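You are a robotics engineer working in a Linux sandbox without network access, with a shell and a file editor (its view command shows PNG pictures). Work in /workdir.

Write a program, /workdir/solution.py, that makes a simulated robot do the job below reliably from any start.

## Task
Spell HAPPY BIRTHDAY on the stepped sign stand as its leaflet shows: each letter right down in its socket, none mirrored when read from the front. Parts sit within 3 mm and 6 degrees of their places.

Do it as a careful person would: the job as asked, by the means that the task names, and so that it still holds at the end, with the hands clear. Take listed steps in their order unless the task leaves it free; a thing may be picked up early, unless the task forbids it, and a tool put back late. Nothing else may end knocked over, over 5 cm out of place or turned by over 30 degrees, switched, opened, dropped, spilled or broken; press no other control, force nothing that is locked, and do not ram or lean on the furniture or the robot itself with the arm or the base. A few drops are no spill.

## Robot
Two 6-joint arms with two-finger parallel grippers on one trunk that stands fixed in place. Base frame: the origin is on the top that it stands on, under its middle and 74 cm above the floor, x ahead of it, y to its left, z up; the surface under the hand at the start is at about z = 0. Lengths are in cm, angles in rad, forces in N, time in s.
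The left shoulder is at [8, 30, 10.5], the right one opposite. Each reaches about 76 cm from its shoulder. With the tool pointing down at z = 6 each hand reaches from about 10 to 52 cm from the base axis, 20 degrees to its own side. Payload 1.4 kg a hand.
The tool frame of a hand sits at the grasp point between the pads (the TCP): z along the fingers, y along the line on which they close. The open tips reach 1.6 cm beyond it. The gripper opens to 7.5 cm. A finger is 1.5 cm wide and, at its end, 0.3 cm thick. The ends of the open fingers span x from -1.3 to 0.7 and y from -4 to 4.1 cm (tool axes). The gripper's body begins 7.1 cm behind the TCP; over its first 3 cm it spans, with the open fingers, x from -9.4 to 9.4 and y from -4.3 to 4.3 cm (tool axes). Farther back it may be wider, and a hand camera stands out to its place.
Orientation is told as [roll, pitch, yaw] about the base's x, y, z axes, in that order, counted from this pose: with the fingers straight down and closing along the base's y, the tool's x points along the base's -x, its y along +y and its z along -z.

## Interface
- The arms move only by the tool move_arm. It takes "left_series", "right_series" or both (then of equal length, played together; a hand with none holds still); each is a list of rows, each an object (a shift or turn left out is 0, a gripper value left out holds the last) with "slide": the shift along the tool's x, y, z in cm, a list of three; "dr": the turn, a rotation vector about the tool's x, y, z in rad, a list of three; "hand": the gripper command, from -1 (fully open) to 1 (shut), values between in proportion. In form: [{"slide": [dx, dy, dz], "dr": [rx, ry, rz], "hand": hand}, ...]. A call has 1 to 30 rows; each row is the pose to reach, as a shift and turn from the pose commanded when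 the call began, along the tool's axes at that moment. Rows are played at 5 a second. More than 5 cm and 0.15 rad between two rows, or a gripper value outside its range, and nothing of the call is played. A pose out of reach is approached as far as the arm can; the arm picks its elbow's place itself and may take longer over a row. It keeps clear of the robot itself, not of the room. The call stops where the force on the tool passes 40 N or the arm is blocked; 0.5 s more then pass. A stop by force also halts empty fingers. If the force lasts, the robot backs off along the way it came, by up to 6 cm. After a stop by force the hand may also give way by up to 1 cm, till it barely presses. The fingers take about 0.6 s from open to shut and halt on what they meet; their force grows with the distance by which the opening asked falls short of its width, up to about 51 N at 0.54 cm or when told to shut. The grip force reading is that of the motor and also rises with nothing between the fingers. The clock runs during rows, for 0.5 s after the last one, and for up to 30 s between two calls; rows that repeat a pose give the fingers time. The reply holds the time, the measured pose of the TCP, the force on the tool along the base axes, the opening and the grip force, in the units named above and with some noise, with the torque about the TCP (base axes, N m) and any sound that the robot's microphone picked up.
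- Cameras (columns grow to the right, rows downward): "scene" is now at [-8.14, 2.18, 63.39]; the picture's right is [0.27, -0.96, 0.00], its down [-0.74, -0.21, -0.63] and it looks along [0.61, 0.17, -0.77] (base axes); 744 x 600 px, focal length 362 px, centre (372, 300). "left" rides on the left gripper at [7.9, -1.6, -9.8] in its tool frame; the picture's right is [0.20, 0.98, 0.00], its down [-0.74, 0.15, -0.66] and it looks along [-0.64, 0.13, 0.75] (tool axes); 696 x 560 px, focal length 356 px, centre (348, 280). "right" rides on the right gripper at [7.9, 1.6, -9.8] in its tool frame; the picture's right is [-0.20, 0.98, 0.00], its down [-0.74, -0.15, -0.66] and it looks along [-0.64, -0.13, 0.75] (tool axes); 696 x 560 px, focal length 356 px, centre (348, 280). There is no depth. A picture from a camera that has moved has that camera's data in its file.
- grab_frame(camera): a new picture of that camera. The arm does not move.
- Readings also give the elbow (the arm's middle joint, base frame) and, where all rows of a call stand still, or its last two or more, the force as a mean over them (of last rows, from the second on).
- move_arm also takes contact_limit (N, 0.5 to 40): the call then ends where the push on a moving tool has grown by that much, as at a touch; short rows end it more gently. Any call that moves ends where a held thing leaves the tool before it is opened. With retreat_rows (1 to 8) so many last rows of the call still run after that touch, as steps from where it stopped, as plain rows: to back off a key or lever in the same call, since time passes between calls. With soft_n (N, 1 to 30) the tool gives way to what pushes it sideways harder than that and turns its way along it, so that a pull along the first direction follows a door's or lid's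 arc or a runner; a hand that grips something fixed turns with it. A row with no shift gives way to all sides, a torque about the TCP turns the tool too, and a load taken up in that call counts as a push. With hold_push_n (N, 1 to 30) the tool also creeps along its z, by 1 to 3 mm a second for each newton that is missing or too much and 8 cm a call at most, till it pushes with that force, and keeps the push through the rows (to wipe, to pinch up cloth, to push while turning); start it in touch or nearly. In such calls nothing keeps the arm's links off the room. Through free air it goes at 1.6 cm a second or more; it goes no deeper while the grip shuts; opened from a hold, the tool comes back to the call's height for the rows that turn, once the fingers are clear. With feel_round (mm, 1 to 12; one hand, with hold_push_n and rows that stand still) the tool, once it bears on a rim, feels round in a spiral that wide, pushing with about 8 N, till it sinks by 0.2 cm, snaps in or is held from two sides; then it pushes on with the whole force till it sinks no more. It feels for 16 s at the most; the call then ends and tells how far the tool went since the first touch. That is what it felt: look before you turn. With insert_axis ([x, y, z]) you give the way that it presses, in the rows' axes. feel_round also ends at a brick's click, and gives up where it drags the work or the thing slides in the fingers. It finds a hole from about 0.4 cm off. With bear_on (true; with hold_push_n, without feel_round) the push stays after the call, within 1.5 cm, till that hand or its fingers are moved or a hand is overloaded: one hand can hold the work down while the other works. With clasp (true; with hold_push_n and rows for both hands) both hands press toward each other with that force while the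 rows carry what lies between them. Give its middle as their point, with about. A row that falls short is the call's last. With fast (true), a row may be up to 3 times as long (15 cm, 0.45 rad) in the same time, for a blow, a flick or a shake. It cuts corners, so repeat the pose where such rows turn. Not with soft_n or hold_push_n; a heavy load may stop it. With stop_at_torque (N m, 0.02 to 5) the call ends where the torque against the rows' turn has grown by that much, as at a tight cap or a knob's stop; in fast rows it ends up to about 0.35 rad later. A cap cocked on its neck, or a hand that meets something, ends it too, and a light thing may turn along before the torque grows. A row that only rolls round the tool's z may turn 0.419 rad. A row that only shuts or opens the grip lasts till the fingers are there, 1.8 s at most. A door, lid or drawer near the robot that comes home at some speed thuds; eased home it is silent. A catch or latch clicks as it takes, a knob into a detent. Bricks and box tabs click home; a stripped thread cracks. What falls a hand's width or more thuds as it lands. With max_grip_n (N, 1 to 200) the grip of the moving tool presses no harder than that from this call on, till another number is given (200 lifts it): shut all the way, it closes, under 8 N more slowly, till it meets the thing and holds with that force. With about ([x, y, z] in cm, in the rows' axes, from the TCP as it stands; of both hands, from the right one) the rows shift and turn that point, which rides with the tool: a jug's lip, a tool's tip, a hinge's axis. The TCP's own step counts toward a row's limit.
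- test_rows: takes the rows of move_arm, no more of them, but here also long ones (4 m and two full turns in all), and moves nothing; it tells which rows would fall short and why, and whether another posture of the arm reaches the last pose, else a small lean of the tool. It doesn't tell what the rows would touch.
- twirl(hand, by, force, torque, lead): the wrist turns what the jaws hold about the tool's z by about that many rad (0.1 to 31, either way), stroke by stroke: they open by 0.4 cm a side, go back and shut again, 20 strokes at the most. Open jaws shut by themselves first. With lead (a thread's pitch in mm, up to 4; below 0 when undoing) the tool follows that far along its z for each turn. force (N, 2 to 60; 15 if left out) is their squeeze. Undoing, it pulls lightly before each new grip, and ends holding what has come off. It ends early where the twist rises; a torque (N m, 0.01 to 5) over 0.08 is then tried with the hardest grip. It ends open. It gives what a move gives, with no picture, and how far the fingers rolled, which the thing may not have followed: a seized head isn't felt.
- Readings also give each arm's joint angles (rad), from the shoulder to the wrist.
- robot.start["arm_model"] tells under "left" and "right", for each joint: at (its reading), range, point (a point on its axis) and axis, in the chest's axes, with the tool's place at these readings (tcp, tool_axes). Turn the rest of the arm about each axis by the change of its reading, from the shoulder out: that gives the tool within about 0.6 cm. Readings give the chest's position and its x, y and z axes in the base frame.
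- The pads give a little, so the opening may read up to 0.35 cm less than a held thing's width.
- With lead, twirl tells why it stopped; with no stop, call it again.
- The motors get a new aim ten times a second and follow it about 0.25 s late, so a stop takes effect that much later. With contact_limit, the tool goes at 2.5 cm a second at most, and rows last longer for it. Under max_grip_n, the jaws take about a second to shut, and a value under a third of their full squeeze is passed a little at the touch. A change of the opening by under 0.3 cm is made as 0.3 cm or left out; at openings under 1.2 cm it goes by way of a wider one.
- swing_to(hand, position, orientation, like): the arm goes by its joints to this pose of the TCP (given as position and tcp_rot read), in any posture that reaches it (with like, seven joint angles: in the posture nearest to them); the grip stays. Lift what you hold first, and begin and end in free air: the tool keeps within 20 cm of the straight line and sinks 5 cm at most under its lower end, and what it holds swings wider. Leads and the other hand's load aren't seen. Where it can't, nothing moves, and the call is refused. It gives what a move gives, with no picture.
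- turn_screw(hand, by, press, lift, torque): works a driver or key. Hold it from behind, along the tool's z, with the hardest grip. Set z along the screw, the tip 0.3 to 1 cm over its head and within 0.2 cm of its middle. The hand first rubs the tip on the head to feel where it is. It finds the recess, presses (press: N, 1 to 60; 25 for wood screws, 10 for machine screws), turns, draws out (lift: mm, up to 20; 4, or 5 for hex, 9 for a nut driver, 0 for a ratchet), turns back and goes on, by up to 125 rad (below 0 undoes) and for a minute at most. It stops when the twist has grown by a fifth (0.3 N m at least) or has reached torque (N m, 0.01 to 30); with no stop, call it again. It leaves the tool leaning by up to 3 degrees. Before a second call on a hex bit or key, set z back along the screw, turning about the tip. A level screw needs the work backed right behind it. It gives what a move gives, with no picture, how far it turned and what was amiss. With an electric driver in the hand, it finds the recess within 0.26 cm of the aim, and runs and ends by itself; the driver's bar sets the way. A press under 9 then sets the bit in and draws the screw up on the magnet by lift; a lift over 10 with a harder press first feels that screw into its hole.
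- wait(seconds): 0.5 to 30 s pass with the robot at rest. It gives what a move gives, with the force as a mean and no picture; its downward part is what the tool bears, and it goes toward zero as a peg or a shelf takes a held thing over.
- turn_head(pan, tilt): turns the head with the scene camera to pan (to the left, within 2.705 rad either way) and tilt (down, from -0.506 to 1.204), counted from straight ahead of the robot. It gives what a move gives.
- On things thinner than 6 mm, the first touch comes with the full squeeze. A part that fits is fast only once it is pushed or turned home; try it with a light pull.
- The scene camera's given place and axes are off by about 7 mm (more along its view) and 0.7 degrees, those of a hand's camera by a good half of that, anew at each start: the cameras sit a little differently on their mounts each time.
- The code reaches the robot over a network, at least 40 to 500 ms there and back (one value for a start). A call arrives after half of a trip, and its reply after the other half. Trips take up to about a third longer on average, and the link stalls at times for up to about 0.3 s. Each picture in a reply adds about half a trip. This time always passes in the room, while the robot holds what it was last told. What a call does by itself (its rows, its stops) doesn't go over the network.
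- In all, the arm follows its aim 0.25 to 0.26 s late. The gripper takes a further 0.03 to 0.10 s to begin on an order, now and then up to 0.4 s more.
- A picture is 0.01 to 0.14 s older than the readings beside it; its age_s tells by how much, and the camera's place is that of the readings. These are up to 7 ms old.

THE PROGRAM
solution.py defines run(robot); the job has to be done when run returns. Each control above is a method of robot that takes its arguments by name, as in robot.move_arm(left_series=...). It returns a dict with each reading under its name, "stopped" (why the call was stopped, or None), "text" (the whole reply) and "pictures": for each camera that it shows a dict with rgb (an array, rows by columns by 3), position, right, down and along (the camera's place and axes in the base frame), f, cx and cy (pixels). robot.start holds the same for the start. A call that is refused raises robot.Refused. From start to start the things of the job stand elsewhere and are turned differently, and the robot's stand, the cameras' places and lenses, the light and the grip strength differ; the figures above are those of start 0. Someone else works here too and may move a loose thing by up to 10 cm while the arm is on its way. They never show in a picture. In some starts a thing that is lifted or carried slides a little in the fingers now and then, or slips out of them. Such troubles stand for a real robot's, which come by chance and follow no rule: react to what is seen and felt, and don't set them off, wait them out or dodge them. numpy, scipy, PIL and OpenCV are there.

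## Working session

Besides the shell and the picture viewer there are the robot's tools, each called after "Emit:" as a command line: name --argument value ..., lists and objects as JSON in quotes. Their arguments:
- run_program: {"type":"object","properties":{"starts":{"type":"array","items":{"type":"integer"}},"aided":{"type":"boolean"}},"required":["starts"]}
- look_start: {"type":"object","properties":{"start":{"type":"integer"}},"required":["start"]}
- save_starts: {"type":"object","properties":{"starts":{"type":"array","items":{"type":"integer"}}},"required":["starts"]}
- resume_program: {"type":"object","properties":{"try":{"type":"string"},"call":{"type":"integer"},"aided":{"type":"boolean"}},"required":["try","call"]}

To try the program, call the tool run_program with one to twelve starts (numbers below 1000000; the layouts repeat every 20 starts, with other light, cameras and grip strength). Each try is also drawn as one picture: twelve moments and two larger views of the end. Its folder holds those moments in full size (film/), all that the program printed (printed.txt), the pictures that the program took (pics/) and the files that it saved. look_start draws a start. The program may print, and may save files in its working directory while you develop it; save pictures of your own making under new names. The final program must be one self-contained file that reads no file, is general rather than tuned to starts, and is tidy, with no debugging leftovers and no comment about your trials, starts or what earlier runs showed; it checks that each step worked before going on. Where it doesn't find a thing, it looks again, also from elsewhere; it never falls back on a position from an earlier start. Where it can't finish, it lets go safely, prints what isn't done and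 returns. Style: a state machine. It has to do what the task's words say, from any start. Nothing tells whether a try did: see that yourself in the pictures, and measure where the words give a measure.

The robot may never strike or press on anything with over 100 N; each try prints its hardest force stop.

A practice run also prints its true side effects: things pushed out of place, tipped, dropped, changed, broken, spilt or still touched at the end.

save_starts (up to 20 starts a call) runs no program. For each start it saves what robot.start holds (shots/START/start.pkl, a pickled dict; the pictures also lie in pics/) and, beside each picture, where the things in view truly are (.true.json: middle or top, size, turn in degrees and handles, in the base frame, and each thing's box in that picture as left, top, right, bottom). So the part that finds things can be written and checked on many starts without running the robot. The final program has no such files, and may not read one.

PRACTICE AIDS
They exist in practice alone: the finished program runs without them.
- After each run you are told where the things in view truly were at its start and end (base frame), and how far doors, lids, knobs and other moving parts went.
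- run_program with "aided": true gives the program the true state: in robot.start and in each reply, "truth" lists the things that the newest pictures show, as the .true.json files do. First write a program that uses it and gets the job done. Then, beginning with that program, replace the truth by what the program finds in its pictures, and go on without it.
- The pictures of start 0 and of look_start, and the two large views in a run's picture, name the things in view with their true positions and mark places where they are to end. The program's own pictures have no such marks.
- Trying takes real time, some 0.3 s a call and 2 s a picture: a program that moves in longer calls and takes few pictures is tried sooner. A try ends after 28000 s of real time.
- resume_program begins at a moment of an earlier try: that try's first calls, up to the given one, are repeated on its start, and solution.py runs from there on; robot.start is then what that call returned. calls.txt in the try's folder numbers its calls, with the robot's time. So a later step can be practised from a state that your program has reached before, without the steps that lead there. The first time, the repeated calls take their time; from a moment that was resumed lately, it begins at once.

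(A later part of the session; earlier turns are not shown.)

```bash
cd /workdir; cat src/s3_vision.py src/s6_finding.py
```

```text
# ---------------------------------------------------------------- vision

# Ranges of hue (degrees) and of saturation for each surface, with the table taken as grey.
COLOURS = {'B': [(312, 346, 0.35, 1)], 'H': [(346, 369, 0.38, 1)], 'I': [(9, 24, 0.5, 1), (9, 29, 0.7, 1)],
           'D': [(9, 24.5, 0.32, 1)], 'P': [(35, 60, 0.52, 1), (29, 60, 0.72, 1)], 'Y': [(80, 135, 0.3, 1)],
           'T': [(155, 197, 0.3, 1)], 'A': [(203, 240, 0.3, 1)], 'R': [(248, 292, 0.25, 1)],
           'wood': [(23.5, 37, 0.27, 0.72)], 'pale': [(0, 361, -1, 0.22)]}


def table_colour(pictures, part=np.s_[:240:4, ::4]):
    """The middling colour of what is nearly grey in that part of the pictures."""
    pixels = np.vstack([np.asarray(picture['rgb'], np.float32)[part].reshape(-1, 3) for picture in pictures])
    most, least = pixels.max(1), pixels.min(1)
    plain = pixels[(most - least < 0.25 * most) & (most > 70) & (most < 225)]
    return np.median(plain, axis=0) if len(plain) else np.full(3, 160, np.float32)


class View:
    """A picture with the pose of its camera and the bodies of the robot that hide things in it."""

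    def __init__(self, picture, grey, pose, screens=()):
        self.pose, self.screens = pose, list(screens)
        self.focal, self.centre = picture['f'], np.array([picture['cx'], picture['cy']]) - 0.5
        self.image = cv2.GaussianBlur(np.asarray(picture['rgb'], np.float32) / grey, (0, 0), 0.7)
        self.size = np.array(self.image.shape[1::-1])
        self.hue, self.saturation, self.value = cv2.split(cv2.cvtColor(self.image, cv2.COLOR_RGB2HSV))
        self.masks = {}

    @property
    def eye(self):
        return self.pose[:3, 3]

    def mask(self, colour):
        if colour not in self.masks:
            inside = np.zeros(self.hue.shape, bool)
            for first, last, least, most in COLOURS[colour]:
                hue = (self.hue >= first) & (self.hue < last) | (self.hue < last - 360)
                inside |= hue & (self.saturation > least) & (self.saturation <= most)
            inside &= self.value > (0.55 if colour == 'pale' else 0.15)
            self.masks[colour] = inside.astype(np.uint8)
        return self.masks[colour]

    def depth(self, points):
        return (points - self.eye) @ self.pose[:3, 2]

    def project(self, points):
        local = (points - self.eye) @ self.pose[:3, :3]
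        return self.centre + self.focal * local[..., :2] / np.maximum(local[..., 2:], 0.5)

    def rays(self, pixels):
        flat = (np.asarray(pixels) - self.centre) / self.focal
        return np.insert(flat, 2, 1, axis=-1) @ self.pose[:3, :3].T

    def at_height(self, pixels, height):
        rays = self.rays(pixels)
        return self.eye + rays * (height - self.eye[2]) / np.minimum(rays[..., 2:], -0.02)

    def shows(self, points, others=(), border=4):
        """Which of the points lie in the picture with nothing in front of them."""
        pixels = self.project(points)
        seen = (self.depth(points) > 3) & (pixels > border).all(1) & (pixels < self.size - 1 - border).all(1)
        sight = unit(points - self.eye)
        reach = np.linalg.norm(points - self.eye, axis=1)
        for body in (*self.screens, *others):
            near = seen & (np.linalg.norm(np.cross(sight, body.middle - self.eye), axis=1) < body.shape.radius)
            if near.any():
                seen[near] = body.cast(self.eye, points[near]) > 1 - 0.12 / reach[near]
        return seen

    def find_edges(self, body, others, reach, colours):
        """Search across each expected edge of the body for the edge in the picture.

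        Returns model points, the pixels found, the normals there and how many were sought.
        """
        found, sought = [], 0
        for colour in colours or body.shape.rims:
            points, tangents, outward, crease = body.shape.rims[colour].edges(place(inverse(body.pose), self.eye))
            marks = place(body.pose, points)
            seen = self.shows(marks, [body, *others])
            for other in others:
                near = seen & (np.linalg.norm(marks - other.middle, axis=1) < other.shape.radius + 0.3)
                if near.any():
                    seen[near] = other.distance(marks[near]) > (0.3 if body.shape is STAND else 0.12)
            if not seen.any():
                continue
            points, tangents, outward, crease = points[seen], tangents[seen], outward[seen], crease[seen, None]
            pixels, ahead, aside = (self.project(place(body.pose, points + 0.01 * step))
                                    for step in (0, tangents, outward))
            normals = unit((ahead - pixels)[:, ::-1] * [1, -1])
            normals *= np.sign(dot(aside - pixels, normals))[:, None]
            offsets = np.arange(-reach - 3, reach + 4)
            line = (pixels[:, None] + offsets[:, None] * normals[:, None]).astype(np.float32)
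            profile = cv2.remap(self.image, line, None, cv2.INTER_LINEAR, borderMode=cv2.BORDER_REPLICATE)
            own = cv2.remap(self.mask(colour), line, None, cv2.INTER_NEAREST)
            change = profile[:, 4:-2] - profile[:, 2:-4]
            strength, darker = np.sqrt((change ** 2).mean(2)), change.mean(2) < 0
            inner, outer = np.maximum(own[:, :-6], own[:, 1:-5]), own[:, 6:]
            if colour in LETTERS:
                likely = inner * (1 - np.minimum(outer, own[:, 5:-1]))
            else:
                likely = inner * np.where(crease, outer * darker, np.where(outer, 0.5 * darker, 1))
            peak = np.zeros(strength.shape, bool)
            peak[:, 1:-1] = (strength[:, 1:-1] >= strength[:, :-2]) & (strength[:, 1:-1] > strength[:, 2:])
            nearness = np.exp(-(offsets[3:-3] / reach) ** 2)
            score = np.minimum(strength, 0.2) * (strength > 0.03) * likely * peak * nearness
            good = score.max(1) > 0.01
            best = score.argmax(1)[good]
            before, at, after = (strength[good, best + i] for i in (-1, 0, 1))
            offset = best - reach + 0.5 * (before - after) / np.minimum(before - 2 * at + after, -1e-6)
            found.append((points[good], pixels[good] + offset[:, None] * normals[good], normals[good]))
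            sought += len(points)
        empty = (np.zeros((0, 3)), np.zeros((0, 2)), np.zeros((0, 2)))
        return (*map(np.vstack, zip(empty, *found)), sought)

    def edge_errors(self, pose, pivot, points, pixels, normals):
        """Pixel errors of edge points, and their rates for a twist of the pose about the pivot."""
        to_camera = inverse(self.pose) @ pose
        local = place(to_camera, points)
        errors = dot(self.project(place(pose, points)) - pixels, normals)
        rate = np.column_stack([normals, -dot(normals, local[:, :2]) / local[:, 2]]) * self.focal / local[:, 2:]
        rate = rate @ (to_camera @ pivot)[:3, :3]
        return errors, np.hstack([rate, np.cross(place(inverse(pivot), points), rate)])


@dataclass
class Fit:
    pose: np.ndarray
    hits: int               # edge points that lie where the pose has them
    sought: int
    information: np.ndarray  # of the twist about the pivot

    @property
    def share(self):
        return self.hits / max(self.sought, 1)


def fit_pose(shape, guess, views, spread, reaches, others=(), colours=None, pivot=np.eye(4), prior=None):
    """Move a shape until its edges lie on those in the views.

    The spread tells how far the pose may be from the prior (the guess, if none is given),
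    as a twist of the pivot, a frame fixed to the shape.
    The reaches are the search widths in pixels, round by round.
    """
    pose, prior = guess, (guess if prior is None else prior) @ pivot
    stiffness = np.diag(np.asarray(spread, float) ** -2)
    for reach in reaches:
        edges = [view.find_edges(Body(shape, pose), others, reach, colours) for view in views]
        scale = 0.7 if reach <= 3 else reach / 2.5
        for _ in range(3):
            errors, rates = map(np.concatenate, zip(*(view.edge_errors(pose, pivot, *found[:3])
                                                      for view, found in zip(views, edges))))
            weights = 0.3 / (scale + errors ** 2 / scale) ** 2
            information = rates.T @ (rates * weights[:, None])
            pull = rates.T @ (weights * errors) - stiffness @ twist_between(pose @ pivot, prior)
            pose = pose @ pivot @ from_twist(-np.linalg.solve(information + stiffness, pull)) @ inverse(pivot)
    pose = from_axes(pose[:3, :3].T, pose[:3, 3])
    return Fit(pose, int((abs(errors) < 0.9).sum()), sum(found[3] for found in edges), information)


# ---------------------------------------------------------------- finding the things

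GOOD, FAIR, POOR = 0.75, 0.58, 0.35     # qualities of fit: enough to recognise a letter, to confirm it, to doubt it
SURE = 0.15                             # lead from which it is known which side of a letter is the front


def blobs(mask, least):
    """Pixel coordinates of each patch of the mask that has at least that many."""
    count, parts, stats, _ = cv2.connectedComponentsWithStats(mask)
    for index in range(1, count):
        left, top, width, height, area = stats[index]
        if area >= least:
            yield np.argwhere(parts[top:top + height, left:left + width] == index)[:, ::-1] + [left, top]


def find_stand(view, seats=(), last=None):
    """The stand in a picture from afar, or None. It has letters in those seats, and is near its last pose."""
    def fit_from(guess, reaches=(8, 6, 4, 3, 3), others=()):
        return fit_pose(STAND, guess, [view], [3, 3, 0.5, 0.02, 0.02, 0.3], reaches, others)

    fits = []
    for pixels in blobs(cv2.morphologyEx(view.mask('wood'), cv2.MORPH_OPEN, np.ones((3, 3))), 600):
        points = view.at_height(pixels, 3.5)[:, :2]
        if np.linalg.norm(np.median(points, axis=0) - (0 if last is None else last[:2, 3])) > (80 if last is None else 18):
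            continue
        middle, sides, angle = cv2.minAreaRect(points.astype(np.float32))
        if not 20 < max(sides) < 50:
            continue
        yaw = math.radians(angle + (90 if sides[1] > sides[0] else 0))
        for half, back, aslant in itertools.product((0, math.pi), (-4, -2, 0, 2, 4), (-0.1, 0, 0.1)):
            fits.append(fit_from(on_table(*middle, yaw + half + aslant) @ shift(back * Y)))
    if not fits:
        return None
    rough = max(fits, key=lambda fit: fit.hits).pose
    for aside, back in itertools.product((-PITCH, -PITCH / 2, 0, PITCH / 2, PITCH), (-1.5, 0, 1.5)):
        fits.append(fit_from(on_table(*rough[:2, 3], heading(rough)) @ shift([aside, back, 0])))
    best = max((fit_from(fit.pose, (3, 3), [Body(LETTERS[SEATS[number][0]], fit.pose @ SEATS[number][1]) for number in seats])
                for fit in sorted(fits, key=lambda fit: fit.hits)[-8:]), key=lambda fit: fit.hits)
    return best if best.hits > 150 - 7 * len(seats) and best.share > 0.55 - 0.015 * len(seats) else None


def sight_stand(view, stand, others=(), search=True):
    """Fit the stand in a hand's picture, allowing for a camera that points some degrees off."""
    pivot, spread = shift(place(inverse(stand), view.eye)), np.repeat([1.5, 0.06], 3)
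    best = None
    for across, down in itertools.product((0, -0.06, 0.06), repeat=2) if search else [(0, 0)]:
        guess = view.pose @ turn([down, across, 0]) @ inverse(view.pose) @ stand
        fit = fit_pose(STAND, guess, [view], spread, (24, 16, 10, 6, 4, 3, 3), others, pivot=pivot)
        best = fit if best is None or fit.hits > best.hits else best
    return best if best.hits > 120 and best.share > 0.45 else None


def find_leaflet(views, stand):
    """The card behind the stand: the pose at which its outline has paper inside and less light outside."""
    half, _, ridge, height = LEAFLET_SIZE
    up = unit(np.array([0, ridge, height]))
    foot = np.linspace(-half, half, 40)[:, None] * X
    rise = np.linspace(1, math.hypot(ridge, height), 20)[:, None] * up
    outline = np.vstack([foot, foot + rise[-1], rise - half * X, rise + half * X])
    outward = np.repeat([-up, up, -X, X], [40, 40, 20, 20], axis=0)
    best = stand @ shift(9.2 * Y)
    for span, margin in (([10, 5, 0.2], 0.7), ([1.5, 1, 0.04], 0.3)):
        poses = np.array([best @ on_table(*step) for step in itertools.product(*np.linspace(-1, 1, 15) * np.c_[span])])
        score = np.zeros(len(poses))
        for view in views:
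            sides = [np.einsum('nij,kj->nki', poses[:, :3, :3], outline + way * margin * outward) + poses[:, None, :3, 3]
                     for way in (-1, 1)]
            inner, outer = (cv2.remap(view.value, view.project(side).astype(np.float32), None, cv2.INTER_LINEAR)
                            for side in sides)
            score += (np.clip(inner - outer, -0.15, 0.15) * (outer > 0.7)).mean(1)
        best = poses[score.argmax()]
    return best


class Patch:
    """What a view tells about one colour round a point: 1 where it is, -1 where not, 0 where hidden."""

    DENSITY = 9.0   # pixels per cm

    def __init__(self, view, kind, point, radius, others):
        self.view, self.glyph = view, LETTERS[kind].solids[0]
        self.scale = self.DENSITY * view.depth(point) / view.focal
        self.size = int(2 * radius * self.DENSITY)
        self.origin = view.project(point) - self.size / 2 / self.scale
        ticks = np.arange(self.size) / self.scale
        pixels = (np.stack(np.meshgrid(ticks, ticks), -1) + self.origin).astype(np.float32)
        own, hue, saturation = (cv2.remap(layer, pixels, None, cv2.INTER_NEAREST)
                                for layer in (view.mask(kind), view.hue, view.saturation))
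        coarse = pixels[::2, ::2]
        points = view.eye + view.rays(coarse.reshape(-1, 2)) * (view.depth(point) - 1.0)
        clear = view.shows(points, others, border=0).reshape(coarse.shape[:2]).astype(np.uint8)
        clear = cv2.erode(cv2.resize(clear, own.shape, interpolation=cv2.INTER_NEAREST), np.ones((3, 3))) > 0
        coloured = (saturation > 0.4) & ((hue < 23) | (hue > 36) | (saturation > 0.72))
        self.evidence = (clear * np.where(own > 0, 1, np.where(coloured, -0.3, -1))).astype(np.float32)

    def draw(self, pose):
        canvas = np.zeros((self.size, self.size), np.uint8)
        pieces = (self.view.project(place(pose, self.glyph.pieces)) - self.origin) * self.scale * 16
        for piece in pieces.astype(np.int32):
            cv2.fillConvexPoly(canvas, cv2.convexHull(piece), 1, cv2.LINE_8, 4)
        return canvas

    def slide(self, pose):
        """Shift a pose over the table to where its outline covers the colour best; with that cover."""
        canvas = self.draw(pose)
        left, top, width, height = cv2.boundingRect(canvas)
        if width == 0:
            return 0.0, pose
        cover = cv2.matchTemplate(self.evidence, canvas[top:top + height, left:left + width].astype(np.float32), cv2.TM_CCORR)
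        _, best, _, corner = cv2.minMaxLoc(cover)
        middle = place(pose, 3 * Z)
        moved = self.view.at_height(self.view.project(middle) + np.subtract(corner, (left, top)) / self.scale, middle[2])
        return best, shift(moved - middle) @ pose

    def overlap(self, pose):
        """Agreement of the glyph's outline with the colour (0 to 1), and the share of it that is in sight."""
        canvas = self.draw(pose)
        inside, near = canvas > 0, cv2.dilate(canvas, np.ones((11, 11))) > 0
        core = cv2.erode(canvas, np.ones((3, 3))) > 0
        both = (inside & (self.evidence > 0)).sum()
        wrong = -self.evidence[core & (self.evidence < 0)].sum() + (near & ~inside & (self.evidence > 0)).sum()
        return both / max(both + wrong, 1), (self.evidence[inside] != 0).sum() / max(inside.sum(), 1)


@dataclass(eq=False)
class Letter(Body):
    kind: str = ''
    quality: float = 0.0    # how well it fitted the picture, 0 to 1
    lead: float = 0.0       # by how much better than when turned round
    range: float = 99.0     # how far off the camera was

    @property
    def upright(self):
        return self.pose[2, 2] > 0.97

    def resting(self):
        """The pose, set exactly on the table if the letter nearly rests there."""
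        for rest in RESTS[self.kind]:
            flat = self.pose @ inverse(rest)
            if flat[2, 2] > 0.985 and flat[2, 3] < 0.6:
                return on_table(*flat[:2, 3], heading(flat)) @ rest
        return self.pose

    def update(self, seen):
        """Take over a new sighting, unless an earlier one from much nearer agrees with it."""
        length, angle = difference(self.kind, seen.pose, self.pose)
        if seen.range < 1.3 * self.range or length > 0.03 * seen.range or angle > 0.8:
            self.pose, self.range, self.quality = seen.pose, seen.range, seen.quality
        self.lead = seen.lead


def judge(view, kind, guess, others, spread=(1, 1, 0.15, 0.008, 0.008, 0.3), reaches=(8, 5, 3, 3)):
    """Fit a letter from a guess at its pose, and tell how well it fits. The spread is in the table's axes."""
    level = shift(place(guess, 2.5 * Z))
    shape, own = LETTERS[kind], inverse(guess) @ level
    fit = fit_pose(shape, guess, [view], spread, reaches, others, [kind], pivot=own)
    letter = Letter(shape, fit.pose, kind)
    overlap, in_sight = Patch(view, kind, letter.middle, 4.5, others).overlap(fit.pose)
    letter.range = float(np.linalg.norm(letter.middle - view.eye))
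    letter.quality = overlap * (0.5 + 0.5 * fit.share) * min(1, in_sight / 0.6)
    return letter


def match_letter(view, kind, pixels, others, rests):
    """The letter that explains a patch of colour best, among the given ways of resting on the table."""
    height = np.mean([place(rest, 3 * Z)[2] for rest in rests])
    point = view.at_height(pixels.mean(0), height)
    extent = np.ptp(pixels, axis=0).max() * view.depth(point) / view.focal
    patch = Patch(view, kind, point, np.clip(extent / 2 + 2.5, 5, 8), others)
    tries = []
    for rest, yaw in itertools.product(rests, np.arange(0, 2 * math.pi, math.pi / 12)):
        pose = turn(yaw * Z) @ rest
        tries.append(patch.slide(shift((point - place(pose, 3 * Z)) * [1, 1, 0]) @ pose))
    found = []
    for _, pose in sorted(tries, key=lambda each: -each[0]):
        if all(difference(kind, pose, other.pose)[1] > 0.4 for other in found):
            found.append(judge(view, kind, pose, others))
        if len(found) == 3:
            break
    best = max(found, key=lambda letter: letter.quality)
    if kind in ONE_WAY:
        found.append(judge(view, kind, patch.slide(best.pose @ turn(math.pi * Z))[1], others))
        best = max(found, key=lambda letter: letter.quality)
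    rivals = [letter.quality for letter in found if difference(kind, letter.pose, best.pose)[1] > 0.8]
    best.lead = best.quality - max(rivals, default=0)
    return best


def in_sight(view, letter, others, share=0.65):
    """Whether most of a letter should show in the view."""
    glyph = letter.shape.solids[0]
    marks = np.vstack([np.insert(glyph.segments.mean(1), 1, 0, axis=1), glyph.bounds.corners])
    return view.shows(place(letter.pose, marks), others).mean() > share


def find_again(view, letter, others):
    """A known letter where it was, or close by. Doubt about its front is weighed anew."""
    patch = Patch(view, letter.kind, letter.middle, 5.5, others)

    def near(pose):
        return max((judge(view, letter.kind, guess, others) for guess in (pose, patch.slide(pose)[1])),
                   key=lambda each: each.quality)

    seen = near(letter.resting())
    seen.lead = letter.lead
    if letter.kind in ONE_WAY and letter.lead < 2 * SURE and letter.upright:
        turned = near(letter.resting() @ turn(math.pi * Z))
        lead = letter.lead + seen.quality - turned.quality
        seen = seen if lead >= 0 else turned
        seen.lead = abs(lead)
    return seen


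def likenesses(kind, pose):
    """The poses in which a letter looks the same as in this one."""
    return [pose] if kind in ONE_WAY else [pose, pose @ turn(math.pi * Z)]


def difference(kind, pose, other):
    """Distance of the middles and angle between two poses of a letter."""
    middle = shift(2.5 * Z)
    return min((gap(like @ middle, other @ middle) for like in likenesses(kind, pose)), key=lambda pair: pair[1])


def find_hold(view, letter, tool, hold, others, lifted):
    """How the tool holds a letter, given how it should. Once lifted, the letter may have slid down."""
    def fit_from(twist, spread, reaches=(6, 4, 3, 3)):
        guess = level @ from_twist(twist) @ inverse(level) @ pose
        return fit_pose(letter.shape, guess, [view], spread, reaches, others, pivot=inverse(pose) @ level, prior=pose)

    pose, level = tool @ inverse(hold), level_frame(tool)
    kept = fit_from(np.zeros(6), [0.06, 0.1, 0.05, 0.015, 0.01, 0.015])
    if lifted:
        fits = [fit_from([0, 0, -drop, 0, lean, 0], [0.08, 0.1, 0.5, 0.01, 0.05, 0.01])
                for drop, lean in itertools.product((0.3, 0.6, 0.9, 1.3), (-0.12, 0, 0.12))]
        fits = [fit for fit in fits if fit.pose[2, 3] < pose[2, 3] and fit.hits > 1.15 * kept.hits + 5]
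    else:
        fits = [fit_from([aside, 0, 0, 0, 0, 0], [0.5, 0.15, 0.06, 0.02, 0.01, 0.02], (9, 6, 4, 3, 3))
                for aside in (-0.7, -0.35, 0, 0.35, 0.7)]
    best = max([kept, *fits], key=lambda fit: fit.hits)
    note('  hold', kept.hits, best.hits, best.sought, twist_between(pose, best.pose), 'MOVED' if best is not kept and lifted else '')
    return inverse(best.pose) @ tool


def colour_patches(view, known, fixtures):
    """Kind and pixels of each patch of a letter's colour and size that no known letter explains."""
    taken = np.zeros(view.hue.shape, np.uint8)
    for letter in known:
        if view.depth(letter.middle) > 4:
            for piece in view.project(place(letter.pose, letter.shape.solids[0].pieces)).astype(np.int32):
                cv2.fillConvexPoly(taken, cv2.convexHull(piece), 1)
    free = 1 - cv2.dilate(taken, np.ones((5, 5)))
    for kind in LETTERS:
        for pixels in blobs(view.mask(kind) & free, 40):
            point = view.at_height(pixels.mean(0), 2.5)
            area = len(pixels) * (view.depth(point) / view.focal) ** 2
            if not (2.0 < area < 45 and np.linalg.norm(point - view.eye) < 85 and view.shows(point[None], fixtures)[0]):
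                continue
            glow = np.median((view.saturation + 0.25 * view.value)[pixels[:, 1], pixels[:, 0]])
            if kind not in 'ID' or (kind == 'I') == (glow > 0.95):
                yield kind, pixels
```

```bash
cd /workdir; cat src/s4_kinematics.py src/s5_arm.py; cat dev/dbg.py dev/main.py
```

```text
# ---------------------------------------------------------------- shape and kinematics of the arms

SIDES = {'left': 1.0, 'right': -1.0}
HIP = np.array([6.0, 30.0, 10.5])       # point on the first axis of the left arm
SHOULDER, UPPER_ARM, WRIST = 2.0, 26.4, 7.4
FOREARM, BEND = math.hypot(24.5, 6.0), math.atan2(6.0, 24.5)
HUB_TO_TCP = np.array([4.4, 0.0, 16.63])
LOWEST = np.array([-2.583, -1.536, BEND, -1.536, 0.035, -2.059])
HIGHEST = np.array([3.019, 2.059, 3.054, 1.536, 3.107, 2.059])
SAG = np.array([2.2e-4, 1.5e-4, 7e-4])  # give of shoulder, elbow and wrist per cm of the hand's lever
# Outline of a finger's inner face (tool x, z), and its thickness by z.
FINGER_FRONT = np.array([(0.5, 1.6), (0.7, 0.8), (0.9, -2.0), (1.1, -7.0)])
FINGER_BACK = np.array([(-1.1, 1.6), (-1.6, 0.8), (-3.0, -1.3), (-5.0, -3.2), (-7.0, -4.3), (-9.6, -5.2), (-9.6, -7.0)])
FINGER_THICKNESS = ([-6.0, 1.6], [2.6, 0.3])
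FULL_OPENING = 7.5
# Balls (x, y, z, radius) of which the robot keeps its hands clear: the head's pole and the bases of the arms.
POLE_BALLS = np.array([(4.3 - 0.39 * z, 0, z, 2.3) for z in np.arange(0, 46, 2.5)] + [(1.5, 0, -6, 8), (-10, 0, 60, 12)])
BASE_BALLS = np.array([(x, side * (HIP[1] + y), z, radius) for side in (-1, 1) for x, y, z, radius in
                       [(4.3, 0, z, 6.6) for z in (0, 4, 8.3)] + [(x, y, 2.6, 3.3) for x in (2, 6.7) for y in (-7.8, -4, 4, 7.8)]])


def chain(side, joints):
    """Tool poses, and the places of shoulder, elbow, wrist and hub, for any number of postures."""
    sign, q = SIDES[side], np.moveaxis(np.asarray(joints, float)[..., None], -2, 0)
    out = np.cos(q[0]) * X - sign * np.sin(q[0]) * Y
    aside = np.cos(q[0]) * Y + sign * np.sin(q[0]) * X
    forearm, hand = q[1] + q[2] - BEND, q[1] + q[2] + q[3]
    shoulder = HIP * [1, sign, 1] + SHOULDER * out
    elbow = shoulder + UPPER_ARM * (out * np.sin(q[1]) + Z * np.cos(q[1]))
    wrist = elbow + FOREARM * (out * np.sin(forearm) + Z * np.cos(forearm))
    ahead, under = out * np.sin(hand) + Z * np.cos(hand), out * np.cos(hand) - Z * np.sin(hand)
    hub = wrist + WRIST * ahead
    along = ahead * np.sin(q[4]) - sign * aside * np.cos(q[4])
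    across = aside * np.sin(q[4]) + sign * ahead * np.cos(q[4])
    front = under * np.cos(q[5]) - sign * across * np.sin(q[5])
    closing = across * np.cos(q[5]) + sign * under * np.sin(q[5])
    tool = np.zeros(hub.shape[:-1] + (4, 4))
    tool[..., :3, :] = np.stack([front, closing, along, hub + HUB_TO_TCP[0] * front + HUB_TO_TCP[2] * along], -1)
    tool[..., 3, 3] = 1
    return tool, np.stack([shoulder, elbow, wrist, hub, hub - 6.5 * under], -2)


def solve_joints(side, tool):
    """Joint angles that put the tool at a pose, or None if it is too far away."""
    sign, front, along = SIDES[side], tool[:3, 0], tool[:3, 2]
    hub = tool[:3, 3] - tool[:3, :3] @ HUB_TO_TCP - HIP * [1, sign, 1]
    bearing = math.atan2(hub[1], hub[0])
    out, aside = np.array([[math.cos(bearing), math.sin(bearing), 0], [-math.sin(bearing), math.cos(bearing), 0]])
    hand = math.atan2(-along[2], along @ out) + math.pi / 2
    far, up = hub @ out - SHOULDER - WRIST * math.sin(hand), hub[2] - WRIST * math.cos(hand)
    cosine = (far * far + up * up - UPPER_ARM ** 2 - FOREARM ** 2) / (2 * UPPER_ARM * FOREARM)
    if abs(cosine) >= 1:
        return None
    elbow = math.acos(cosine)
    shoulder = math.atan2(far, up) - math.atan2(FOREARM * math.sin(elbow), UPPER_ARM + FOREARM * cosine)
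    swing = math.acos(np.clip(-sign * along @ aside, -1, 1))
    under = out * math.cos(hand) - Z * math.sin(hand)
    across = aside * math.sin(swing) + sign * (out * math.sin(hand) + Z * math.cos(hand)) * math.cos(swing)
    return np.array([-sign * bearing, shoulder, elbow + BEND, hand - shoulder - elbow - BEND, swing,
                     -sign * math.atan2(front @ across, front @ under)])


def leeway(joints):
    """How far the nearest joint is from the end of its range."""
    return min((joints - LOWEST).min(), (HIGHEST - joints).min())


def sag(joints):
    """How much further the weight of the hand bends the joints than their motors tell."""
    q = np.moveaxis(joints, -1, 0)
    hand = (WRIST + 4) * np.sin(q[1] + q[2] + q[3])
    forearm = hand + FOREARM * np.sin(q[1] + q[2] - BEND)
    result = np.zeros(np.shape(joints))
    result[..., 1:4] = SAG * np.stack([forearm + UPPER_ARM * np.sin(q[1]), forearm, hand], -1)
    return result


def finger_bodies(tool, opening):
    """The fingers, slightly enlarged, as they stand in the way of the hand's camera."""
    bodies = []
    for sign in (-1, 1):
        corners = [(x, sign * (opening / 2 + y), z) for x, z, thickness in
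                   ((0.5, 1.7, 0.45), (-1.2, 1.7, 0.45), (0.5, -1.0, 0.9), (0.5, -7, 2.9), (-7, -5, 2.9))
                   for y in (0, thickness)]
        bodies.append(Body(Shape([Convex(corners)]), tool))
    return bodies + [Body(Shape([box([-9.4, -4.9, -11], [1.6, 4.9, -6.3])]), tool)]


@functools.lru_cache
def hand_balls(side, opening):
    """Balls (x, y, z, radius in the tool frame) that fill the fingers, the gripper and its camera."""
    balls = []
    for z in (1.6, 1.2, 0.8, 0.3, -0.2, -0.8, -1.4, -2.1, -3.0, -4.0, -5.2):
        front, back = (np.interp(-z, -edge[:, 1], edge[:, 0]) for edge in (FINGER_FRONT, FINGER_BACK))
        radius = np.interp(z, *FINGER_THICKNESS) / 2
        for sign in (-1, 1):
            balls += [(x, sign * opening / 2, z, 0) for x in (front, back)]
            balls += [(x, sign * (opening / 2 + radius), z, radius) for x in np.linspace(back + radius, front - radius, 3)]
    balls += [(x, y, -8.2, 1.7) for x in (-8.2, -5.6, -3.0, -0.4) for y in (-2.9, 0, 2.9)]
    balls += [(-4.4, 0, z, 3.3) for z in (-11, -14, -17)]
    balls += [(8.7, -1.8 * SIDES[side], -10.7, 2.1), (5.5, -SIDES[side], -12, 1.8), (2, 0, -12, 1.8)]
    return np.array(balls)


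def link_balls(points):
    """Centres and radii of balls along the upper arm, the forearm and the wrist."""
    marks = ((0, 1, (0, 0.2, 0.4, 0.6, 0.8, 1), 4.5), (1, 2, (0.2, 0.4, 0.6, 0.8, 1), 4.5),
             (2, 3, (0.5, 1), 3.8), (3, 4, (1,), 3.8))
    centres = [points[..., a, :] + part * (points[..., b, :] - points[..., a, :])
               for a, b, parts, _ in marks for part in parts]
    return np.stack(centres, -2), np.array([radius for _, _, parts, radius in marks for _ in parts])


def self_clearance(hand, radii, points):
    """Free space between an arm and the fixed parts of the robot, and between its hand and its upper arm."""
    def apart(centres, sizes, balls):
        distances = cdist(centres.reshape(-1, 3), balls[:, :3]) - balls[:, 3]
        return (distances.min(1).reshape(len(centres), -1) - sizes).min(1)

    offsets, upper_arm = hand - points[:, :1], points[:, 1:2] - points[:, :1]
    along = np.clip(dot(offsets, upper_arm) / UPPER_ARM ** 2, 0, 1)
    folded = (np.linalg.norm(offsets - along[..., None] * upper_arm, axis=2) - radii).min(1) - 4.5
    return np.min([folded, apart(hand, radii, np.vstack([POLE_BALLS, BASE_BALLS])), apart(*link_balls(points), POLE_BALLS)], axis=0)


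def link_bodies(tool, points):
    """Rough hulls of an arm's links and gripper, as they stand in the way of the other cameras."""
    cube = np.array(list(itertools.product((-4.5, 4.5), repeat=3)))
    joints = [points[0] * [1, 1, 0], *points[:4]]
    hulls = [np.vstack([start + cube, end + cube]) for start, end in zip(joints, joints[1:])]
    hulls.append(place(tool, box([-10, -5, -20], [10.5, 5, -5]).corners))
    return [Body(Shape([Convex(hull)]), np.eye(4)) for hull in hulls]


# ---------------------------------------------------------------- moving an arm

ROW_SHIFT, ROW_TURN = 4.2, 0.135        # longest step between two rows of a call
FINGERTIP = np.array([0.45, 3.9, 1.6])  # outermost point of an open finger, as its camera sees it
# Heights of the poses on the way up from a letter or a seat, and how far the hand may lean outward there.
RISES = ((0, 0.04), (1.3, 0.06), (2.5, 0.14), (3.8, 0.24), (5.0, 0.34), (6.5, 0.44))
# Usual size of an arm's errors: joint offsets, twist of the camera's mount, shift and tilt of the base.
ERROR_SPREAD = np.concatenate([np.repeat([0.008, 0.04, 0.3, 0.006], 3), [1.0, 0.6, 0.2, 0.015, 0.015]])


class Halted(Exception):
    """A move could not be made, or did not run to its end."""


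class Arm:
    """One arm. Postures are joint angles as the motors read them; poses are calibrated ones."""

    def __init__(self, robot, side):
        self.robot, self.side = robot, side
        sign = SIDES[side]
        self.lens = from_axes([[0.202 * sign, 0.979, 0.002 * sign], [-0.738, 0.153 * sign, -0.657],
                               [-0.643, 0.133 * sign, 0.754]], [7.88, -1.57 * sign, -9.8])
        self.set_errors(np.zeros(len(ERROR_SPREAD)))
        self.grey = table_colour([robot.start['pictures'][side]])
        self.read(robot.start)
        self.command, self.in_step = self.posture, False
        self.trim = np.zeros(6)         # what is added to a command to make up for friction and load

    def set_errors(self, errors):
        self.errors, self.offsets = errors, errors[:6]
        self.mount = self.lens @ from_twist(errors[6:12])
        hip = shift(HIP * [1, SIDES[self.side], 0])
        self.base = hip @ from_twist(np.append(errors[12:], 0)) @ inverse(hip)

    def read(self, reply):
        tool = shift(reply[self.side + '_position'])
        tool[:3, :3] = Rotation.from_euler('xyz', reply[self.side + '_tcp_rot']).as_matrix() @ DOWN[:3, :3]
        self.posture = self.posture_of(tool, reply)
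        self.opening = reply[self.side + '_gripper_width']
        self.force = np.array(reply[self.side + '_force'])

    def posture_of(self, tool, reply=None):
        posture = solve_joints(self.side, tool)
        if posture is None:
            return np.delete(reply[self.side + '_joint angles'], 2) if reply else self.posture
        return posture

    def frames(self, postures):
        tools, points = chain(self.side, postures + self.offsets + sag(postures))
        return self.base @ tools, place(self.base, points)

    def tool(self, posture=None):
        return self.frames(self.posture if posture is None else posture)[0]

    def camera(self, posture=None):
        return self.tool(posture) @ self.mount

    def aim(self, tool, room=0.03):
        """The posture that brings the tool to a pose with that much room in every joint, or None."""
        joints = solve_joints(self.side, inverse(self.base) @ tool)
        if joints is None:
            return None
        posture = joints - self.offsets - sag(joints - self.offsets)
        return posture if min(leeway(joints), leeway(posture)) > room else None

    def ease(self, tool, most, about=1.6):
        """The pose, leant outward about a point on the tool's z by as little as the wrist needs; or None."""
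        pivot = shift(place(tool, about * Z))
        axis = unit(np.cross(tool[:3, 3] - HIP * [1, SIDES[self.side], 1], Z))
        for angle in np.linspace(0, most, 5):
            leant = pivot @ turn(angle * axis) @ inverse(pivot) @ tool
            if self.aim(leant, 0.04) is not None:
                return leant
        return None

    def way_up(self, tool):
        """Poses from this one straight up, as far as the arm gets."""
        eased = (self.ease(shift(rise * Z) @ tool, lean) for rise, lean in RISES)
        return list(itertools.takewhile(lambda pose: pose is not None, eased))

    def bodies(self):
        tool, points = self.frames(self.posture)
        return finger_bodies(tool, self.opening) + link_bodies(tool, points)

    def shoot(self):
        """A picture from the hand's camera, and the posture in which it was taken."""
        picture = self.robot.grab_frame(camera=self.side)['pictures'][self.side]
        read = from_axes([picture['right'], picture['down'], picture['along']], picture['position'])
        self.posture = self.posture_of(read @ inverse(self.lens))
        return picture, self.posture

    def make_view(self, picture, posture):
        tool, points = self.frames(posture)
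        return View(picture, self.grey, tool @ self.mount, finger_bodies(tool, self.opening) + link_bodies(tool, points)[:2])

    def look(self):
        return self.make_view(*self.shoot())

    def play(self, commands, opening=None, **options):
        """One call through the commanded postures."""
        start, rows = chain(self.side, self.command)[0], []
        for tool in chain(self.side, commands)[0]:
            twist = twist_between(start, tool)
            rows.append({'slide': twist[:3].tolist(), 'dr': twist[3:].tolist()})
            if opening is not None:
                rows[-1]['hand'] = float(np.clip(1 - opening / 3.77, -1, 1)) if opening < FULL_OPENING else -1.0
        try:
            reply = self.robot.move_arm(**{self.side + '_series': rows}, **options)
        except self.robot.Refused as refusal:
            raise Halted(str(refusal)) from None
        self.read(reply)
        self.command = np.array(commands[-1])
        trouble = reply['stopped'] or next((key for key in reply if 'out of reach' in key), None)
        if trouble:
            self.command, self.trim, self.in_step = self.posture, np.zeros(6), False
            raise Halted(trouble)

    def get_in_step(self):
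        """Give an absolute command, so that the shifts of later rows start from a known pose."""
        tool = chain(self.side, self.posture)[0]
        angles = Rotation.from_matrix((tool @ DOWN)[:3, :3]).as_euler('xyz')
        try:
            reply = self.robot.swing_to(hand=self.side, position=tool[:3, 3].tolist(), orientation=angles.tolist(),
                                        like=np.insert(self.posture, 2, 0).tolist())
        except self.robot.Refused:
            return
        self.command, self.trim, self.in_step = self.posture, np.zeros(6), True
        self.read(reply)

    def sweep(self, posture, opening=None):
        """Move all joints evenly to a posture, easing in and out."""
        self.trim = np.zeros(6)
        tools = chain(self.side, np.linspace(self.command, posture, 13))[0]
        steps = np.array([gap(*pair) for pair in zip(tools, tools[1:])]) / [ROW_SHIFT, ROW_TURN]
        length = 12 * steps.max()
        calls = int(length / 18) + 1
        eased = (1 - np.cos(np.linspace(0, math.pi, int(1.57 * length / calls) + 3)[1:])) / 2
        for end in np.linspace(self.command, posture, calls + 1)[1:]:
            self.play(self.command + eased[:, None] * (end - self.command), opening)

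    def trimmed(self, posture):
        return np.clip(posture + self.trim, LOWEST + 0.002, HIGHEST - 0.002)

    def path(self, tools, step):
        """Commands along straight lines from the commanded pose through the given ones."""
        commands, start = [], self.tool(self.command - self.trim)
        for tool in tools:
            twist, (length, angle) = twist_between(start, tool), gap(start, tool)
            count = int(max(length / step, angle / min(0.2 * step, 0.1))) + 1
            commands += [self.aim(start @ from_twist(twist * (i + 1) / count), 0.004) for i in range(count)]
            start = tool
        if any(command is None for command in commands):
            raise Halted('the way is out of reach')
        return [self.trimmed(command) for command in commands]

    def glide(self, *tools, step=1.0, **options):
        """Move the tool along straight lines, by about that many cm a row."""
        commands = [self.command, *self.path(tools, step)]
        commands = commands[1:] + commands[-1:]
        for first in range(0, len(commands), 30):
            self.play(commands[first:first + 30], **options)

    def settle(self, tool, within=0.08, rounds=4, step=1.0):
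        """Glide to a pose in free air, and correct the command until the joints are there."""
        self.glide(tool, step=step)
        wanted = self.command - self.trim
        for _ in range(rounds):
            length, angle = gap(self.tool(), tool)
            if length < within and angle < 0.1 * within:
                break
            self.trim = np.clip(self.trim + wanted - self.posture, -0.03, 0.03)
            self.play([self.trimmed(wanted)] * 2)

    def come_down(self, high, low, within=0.06, rounds=4):
        """Reach the lower pose slowly from the higher one, so that friction acts as it will further down."""
        for count in range(rounds):
            if count:
                self.trim = np.clip(self.command - self.posture, -0.03, 0.03)
            self.glide(high, step=0.7)
            self.glide(low, step=0.15)
            if is_near(self.tool(), low, within, 0.2 * within):
                break

    def rock(self, tool, about):
        """Keep the command at a pose while it wobbles round a point on the tool's z."""
        commands = []
        for row in range(26):
            angle, size = row * math.pi / 3, np.clip(min(row + 1, 23 - row) / 4, 0, 1)
            sway = size * np.array([math.cos(angle), math.sin(angle), 0])
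            wobble = shift(0.3 * sway + about * Z) @ turn(0.05 * (np.cross(sway, Z) + size * math.sin(1.5 * angle) * Z))
            posture = self.aim(tool @ wobble @ shift(-about * Z), 0.004)
            commands.append(self.command if posture is None else self.trimmed(posture))
        self.play(commands)

    def relax(self):
        """Stop pressing on what the hand has run up against."""
        self.play([self.trimmed(self.posture)] * 2)

    def rise(self):
        """Go straight up into free air."""
        tool = self.tool()
        way = [self.ease(shift(rise * Z) @ tool, lean + 0.04) for rise, lean in RISES[1:]]
        self.glide(*(pose for pose in way if pose is not None), step=1.3)

    def set_opening(self, opening, rows=3):
        self.play([self.command] * rows, opening)


@dataclass
class Sighting:
    """The stand as a hand's camera saw it."""
    arm: Arm
    posture: np.ndarray
    view: View
    fit: Fit


def find_fingertips(views):
    """Pixels of the two open fingertips: the top of what is dark in all pictures alike."""
    dark = np.median([view.value for view in views], axis=0) < 0.62
    _, parts = cv2.connectedComponents(dark.astype(np.uint8))
    rows, columns = np.nonzero(parts == np.bincount(parts[dark], minlength=1).argmax())
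    tips = []
    for half in (columns < views[0].centre[0], columns > views[0].centre[0]):
        if not half.any():
            return None
        top = rows[half].min()
        tips.append([columns[half & (rows <= top + 2)].mean(), top - 0.5])
    return np.array(tips)


def calibrate(sightings, stand):
    """Fit the errors of the arms and the pose of the stand to the sightings.

    Returns that pose and, for each sighting, its misfit in standard deviations.
    """
    arms = list(dict.fromkeys(sighting.arm for sighting in sightings))
    noise = np.diag(np.repeat([0.06, 0.0025], 3) ** 2)
    weights = [np.linalg.inv(np.linalg.cholesky(noise + np.linalg.inv(each.fit.information + 1e-3 * np.eye(6))))
               for each in sightings]
    seen = [inverse(each.view.pose) @ each.fit.pose for each in sightings]
    views = {arm: [each.view for each in sightings if each.arm is arm] for arm in arms}
    tips = {arm: find_fingertips(views[arm]) for arm in arms if len(views[arm]) >= 3}

    def misfits(values):
        for arm, errors in zip(arms, np.split(values[3:], len(arms))):
            arm.set_errors(errors)
        parts = []
        for each, weight, relative in zip(sightings, weights, seen):
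            pivot = shift(inverse(relative)[:3, 3])
            parts.append(weight @ twist_between(on_table(*values[:3]) @ pivot, each.arm.camera(each.posture) @ relative @ pivot))
        for arm, pixels in tips.items():
            if pixels is not None:
                local = place(inverse(arm.mount), FINGERTIP * [[1, -1, 1], [1, 1, 1]])
                view = views[arm][0]
                parts.append((view.centre + view.focal * local[:, :2] / local[:, 2:] - pixels).ravel() / 0.8)
        return np.concatenate(parts + [arm.errors / ERROR_SPREAD for arm in arms])

    start = np.concatenate([[*stand[:2, 3], heading(stand)]] + [arm.errors for arm in arms])
    scale = np.concatenate([[0.5, 0.5, 0.02]] + [ERROR_SPREAD] * len(arms))
    values = least_squares(misfits, start, loss='soft_l1', f_scale=2.0, x_scale=scale, ftol=1e-4).x
    misfit = misfits(values)[:6 * len(sightings)].reshape(-1, 6)
    return on_table(*values[:3]), np.sqrt((misfit ** 2).mean(1))


import pickle, time, traceback
np.set_printoptions(precision=3, suppress=True, linewidth=200)
LOG = []
class Tap:
    def __init__(s, robot):
        s.r = robot; s.start = robot.start; s.Refused = robot.Refused; s.n = 0; s.truth = None; s.last = robot.start
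    def __getattr__(s, name):
        f = getattr(s.r, name)
        def g(**kw):
            r = f(**kw); s.n += 1
            if r.get('truth'): s.truth = r['truth']
            if name != 'grab_frame': s.last = r
            if r['stopped'] and 'it sank' not in r['stopped'] or any('out of reach' in k for k in r) or 'sound' in r['text'] or 'thud' in r['text']: note('STOP', name, r['stopped'], [x for x in r['text'].split('\n') if 'sound' in x or 'thud' in x], [(k, r[k]) for k in r if 'out of reach' in k])
            return r
        return g
TAP = [None]; NOTES = open('notes.txt', 'w')
def note(*words):
    print('[%d]' % TAP[0].n, *[round(float(w), 3) if isinstance(w, (float, np.floating)) else w for w in words], file=NOTES, flush=True)
def SEEN(job, seat):
    arm = job.errand.arm; view = arm.look(); hold = find_hold(view, job.errand.letter, arm.tool(), job.held.hold, job.room.bodies(), True)
    view.screens.append(Letter(job.errand.letter.shape, arm.tool() @ inverse(hold)))
    note('  seen', twist_between(job.stand_in(view, job.errand.seat) @ job.errand.target, arm.tool() @ inverse(hold)), arm.force)
_make = Arm.shoot
def make_view(self):
    v = _make(self); job = JOB[0]; picture = v[0]
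    LOG.append(dict(n=TAP[0].n, side=self.side, pic={k: (cv2.imencode('.png', x, [cv2.IMWRITE_PNG_COMPRESSION, 1])[1] if k == 'rgb' else x) for k, x in picture.items()}, grey=self.grey, errors=self.errors, posture=self.posture, opening=self.opening,
                    stand=job.room.stand.pose, leaflet=job.room.leaflet.pose, seated=list(job.room.seated), loose=[(l.kind, l.pose) for l in job.room.loose], hold=job.held and job.held.hold, state=STATE[0] or state_name(),
                    errand=job.errand and (job.errand.letter.kind, job.errand.arm.side, job.errand.grip.hold, job.errand.target, job.errand.seat, job.errand.letter.pose), truth=TAP[0].truth))
    return v
Arm.shoot = make_view
def state_name():
    import sys
    f = sys._getframe(); names = []
    while f: names.append(f.f_code.co_name); f = f.f_back
    return names[names.index('run') - 1]
JOB = [None]; STATE = ['']
def debug_run(robot, cls):
    TAP[0] = Tap(robot); job = JOB[0] = cls(TAP[0])
    try:
        job.run()
    except Exception:
        print(traceback.format_exc())
    pickle.dump(LOG, open('log.pkl', 'wb'))
    print('calls', TAP[0].n, 'pictures', len(LOG), 'cpu', round(time.process_time()))

def run(robot):
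    debug_run(robot, Job)
```

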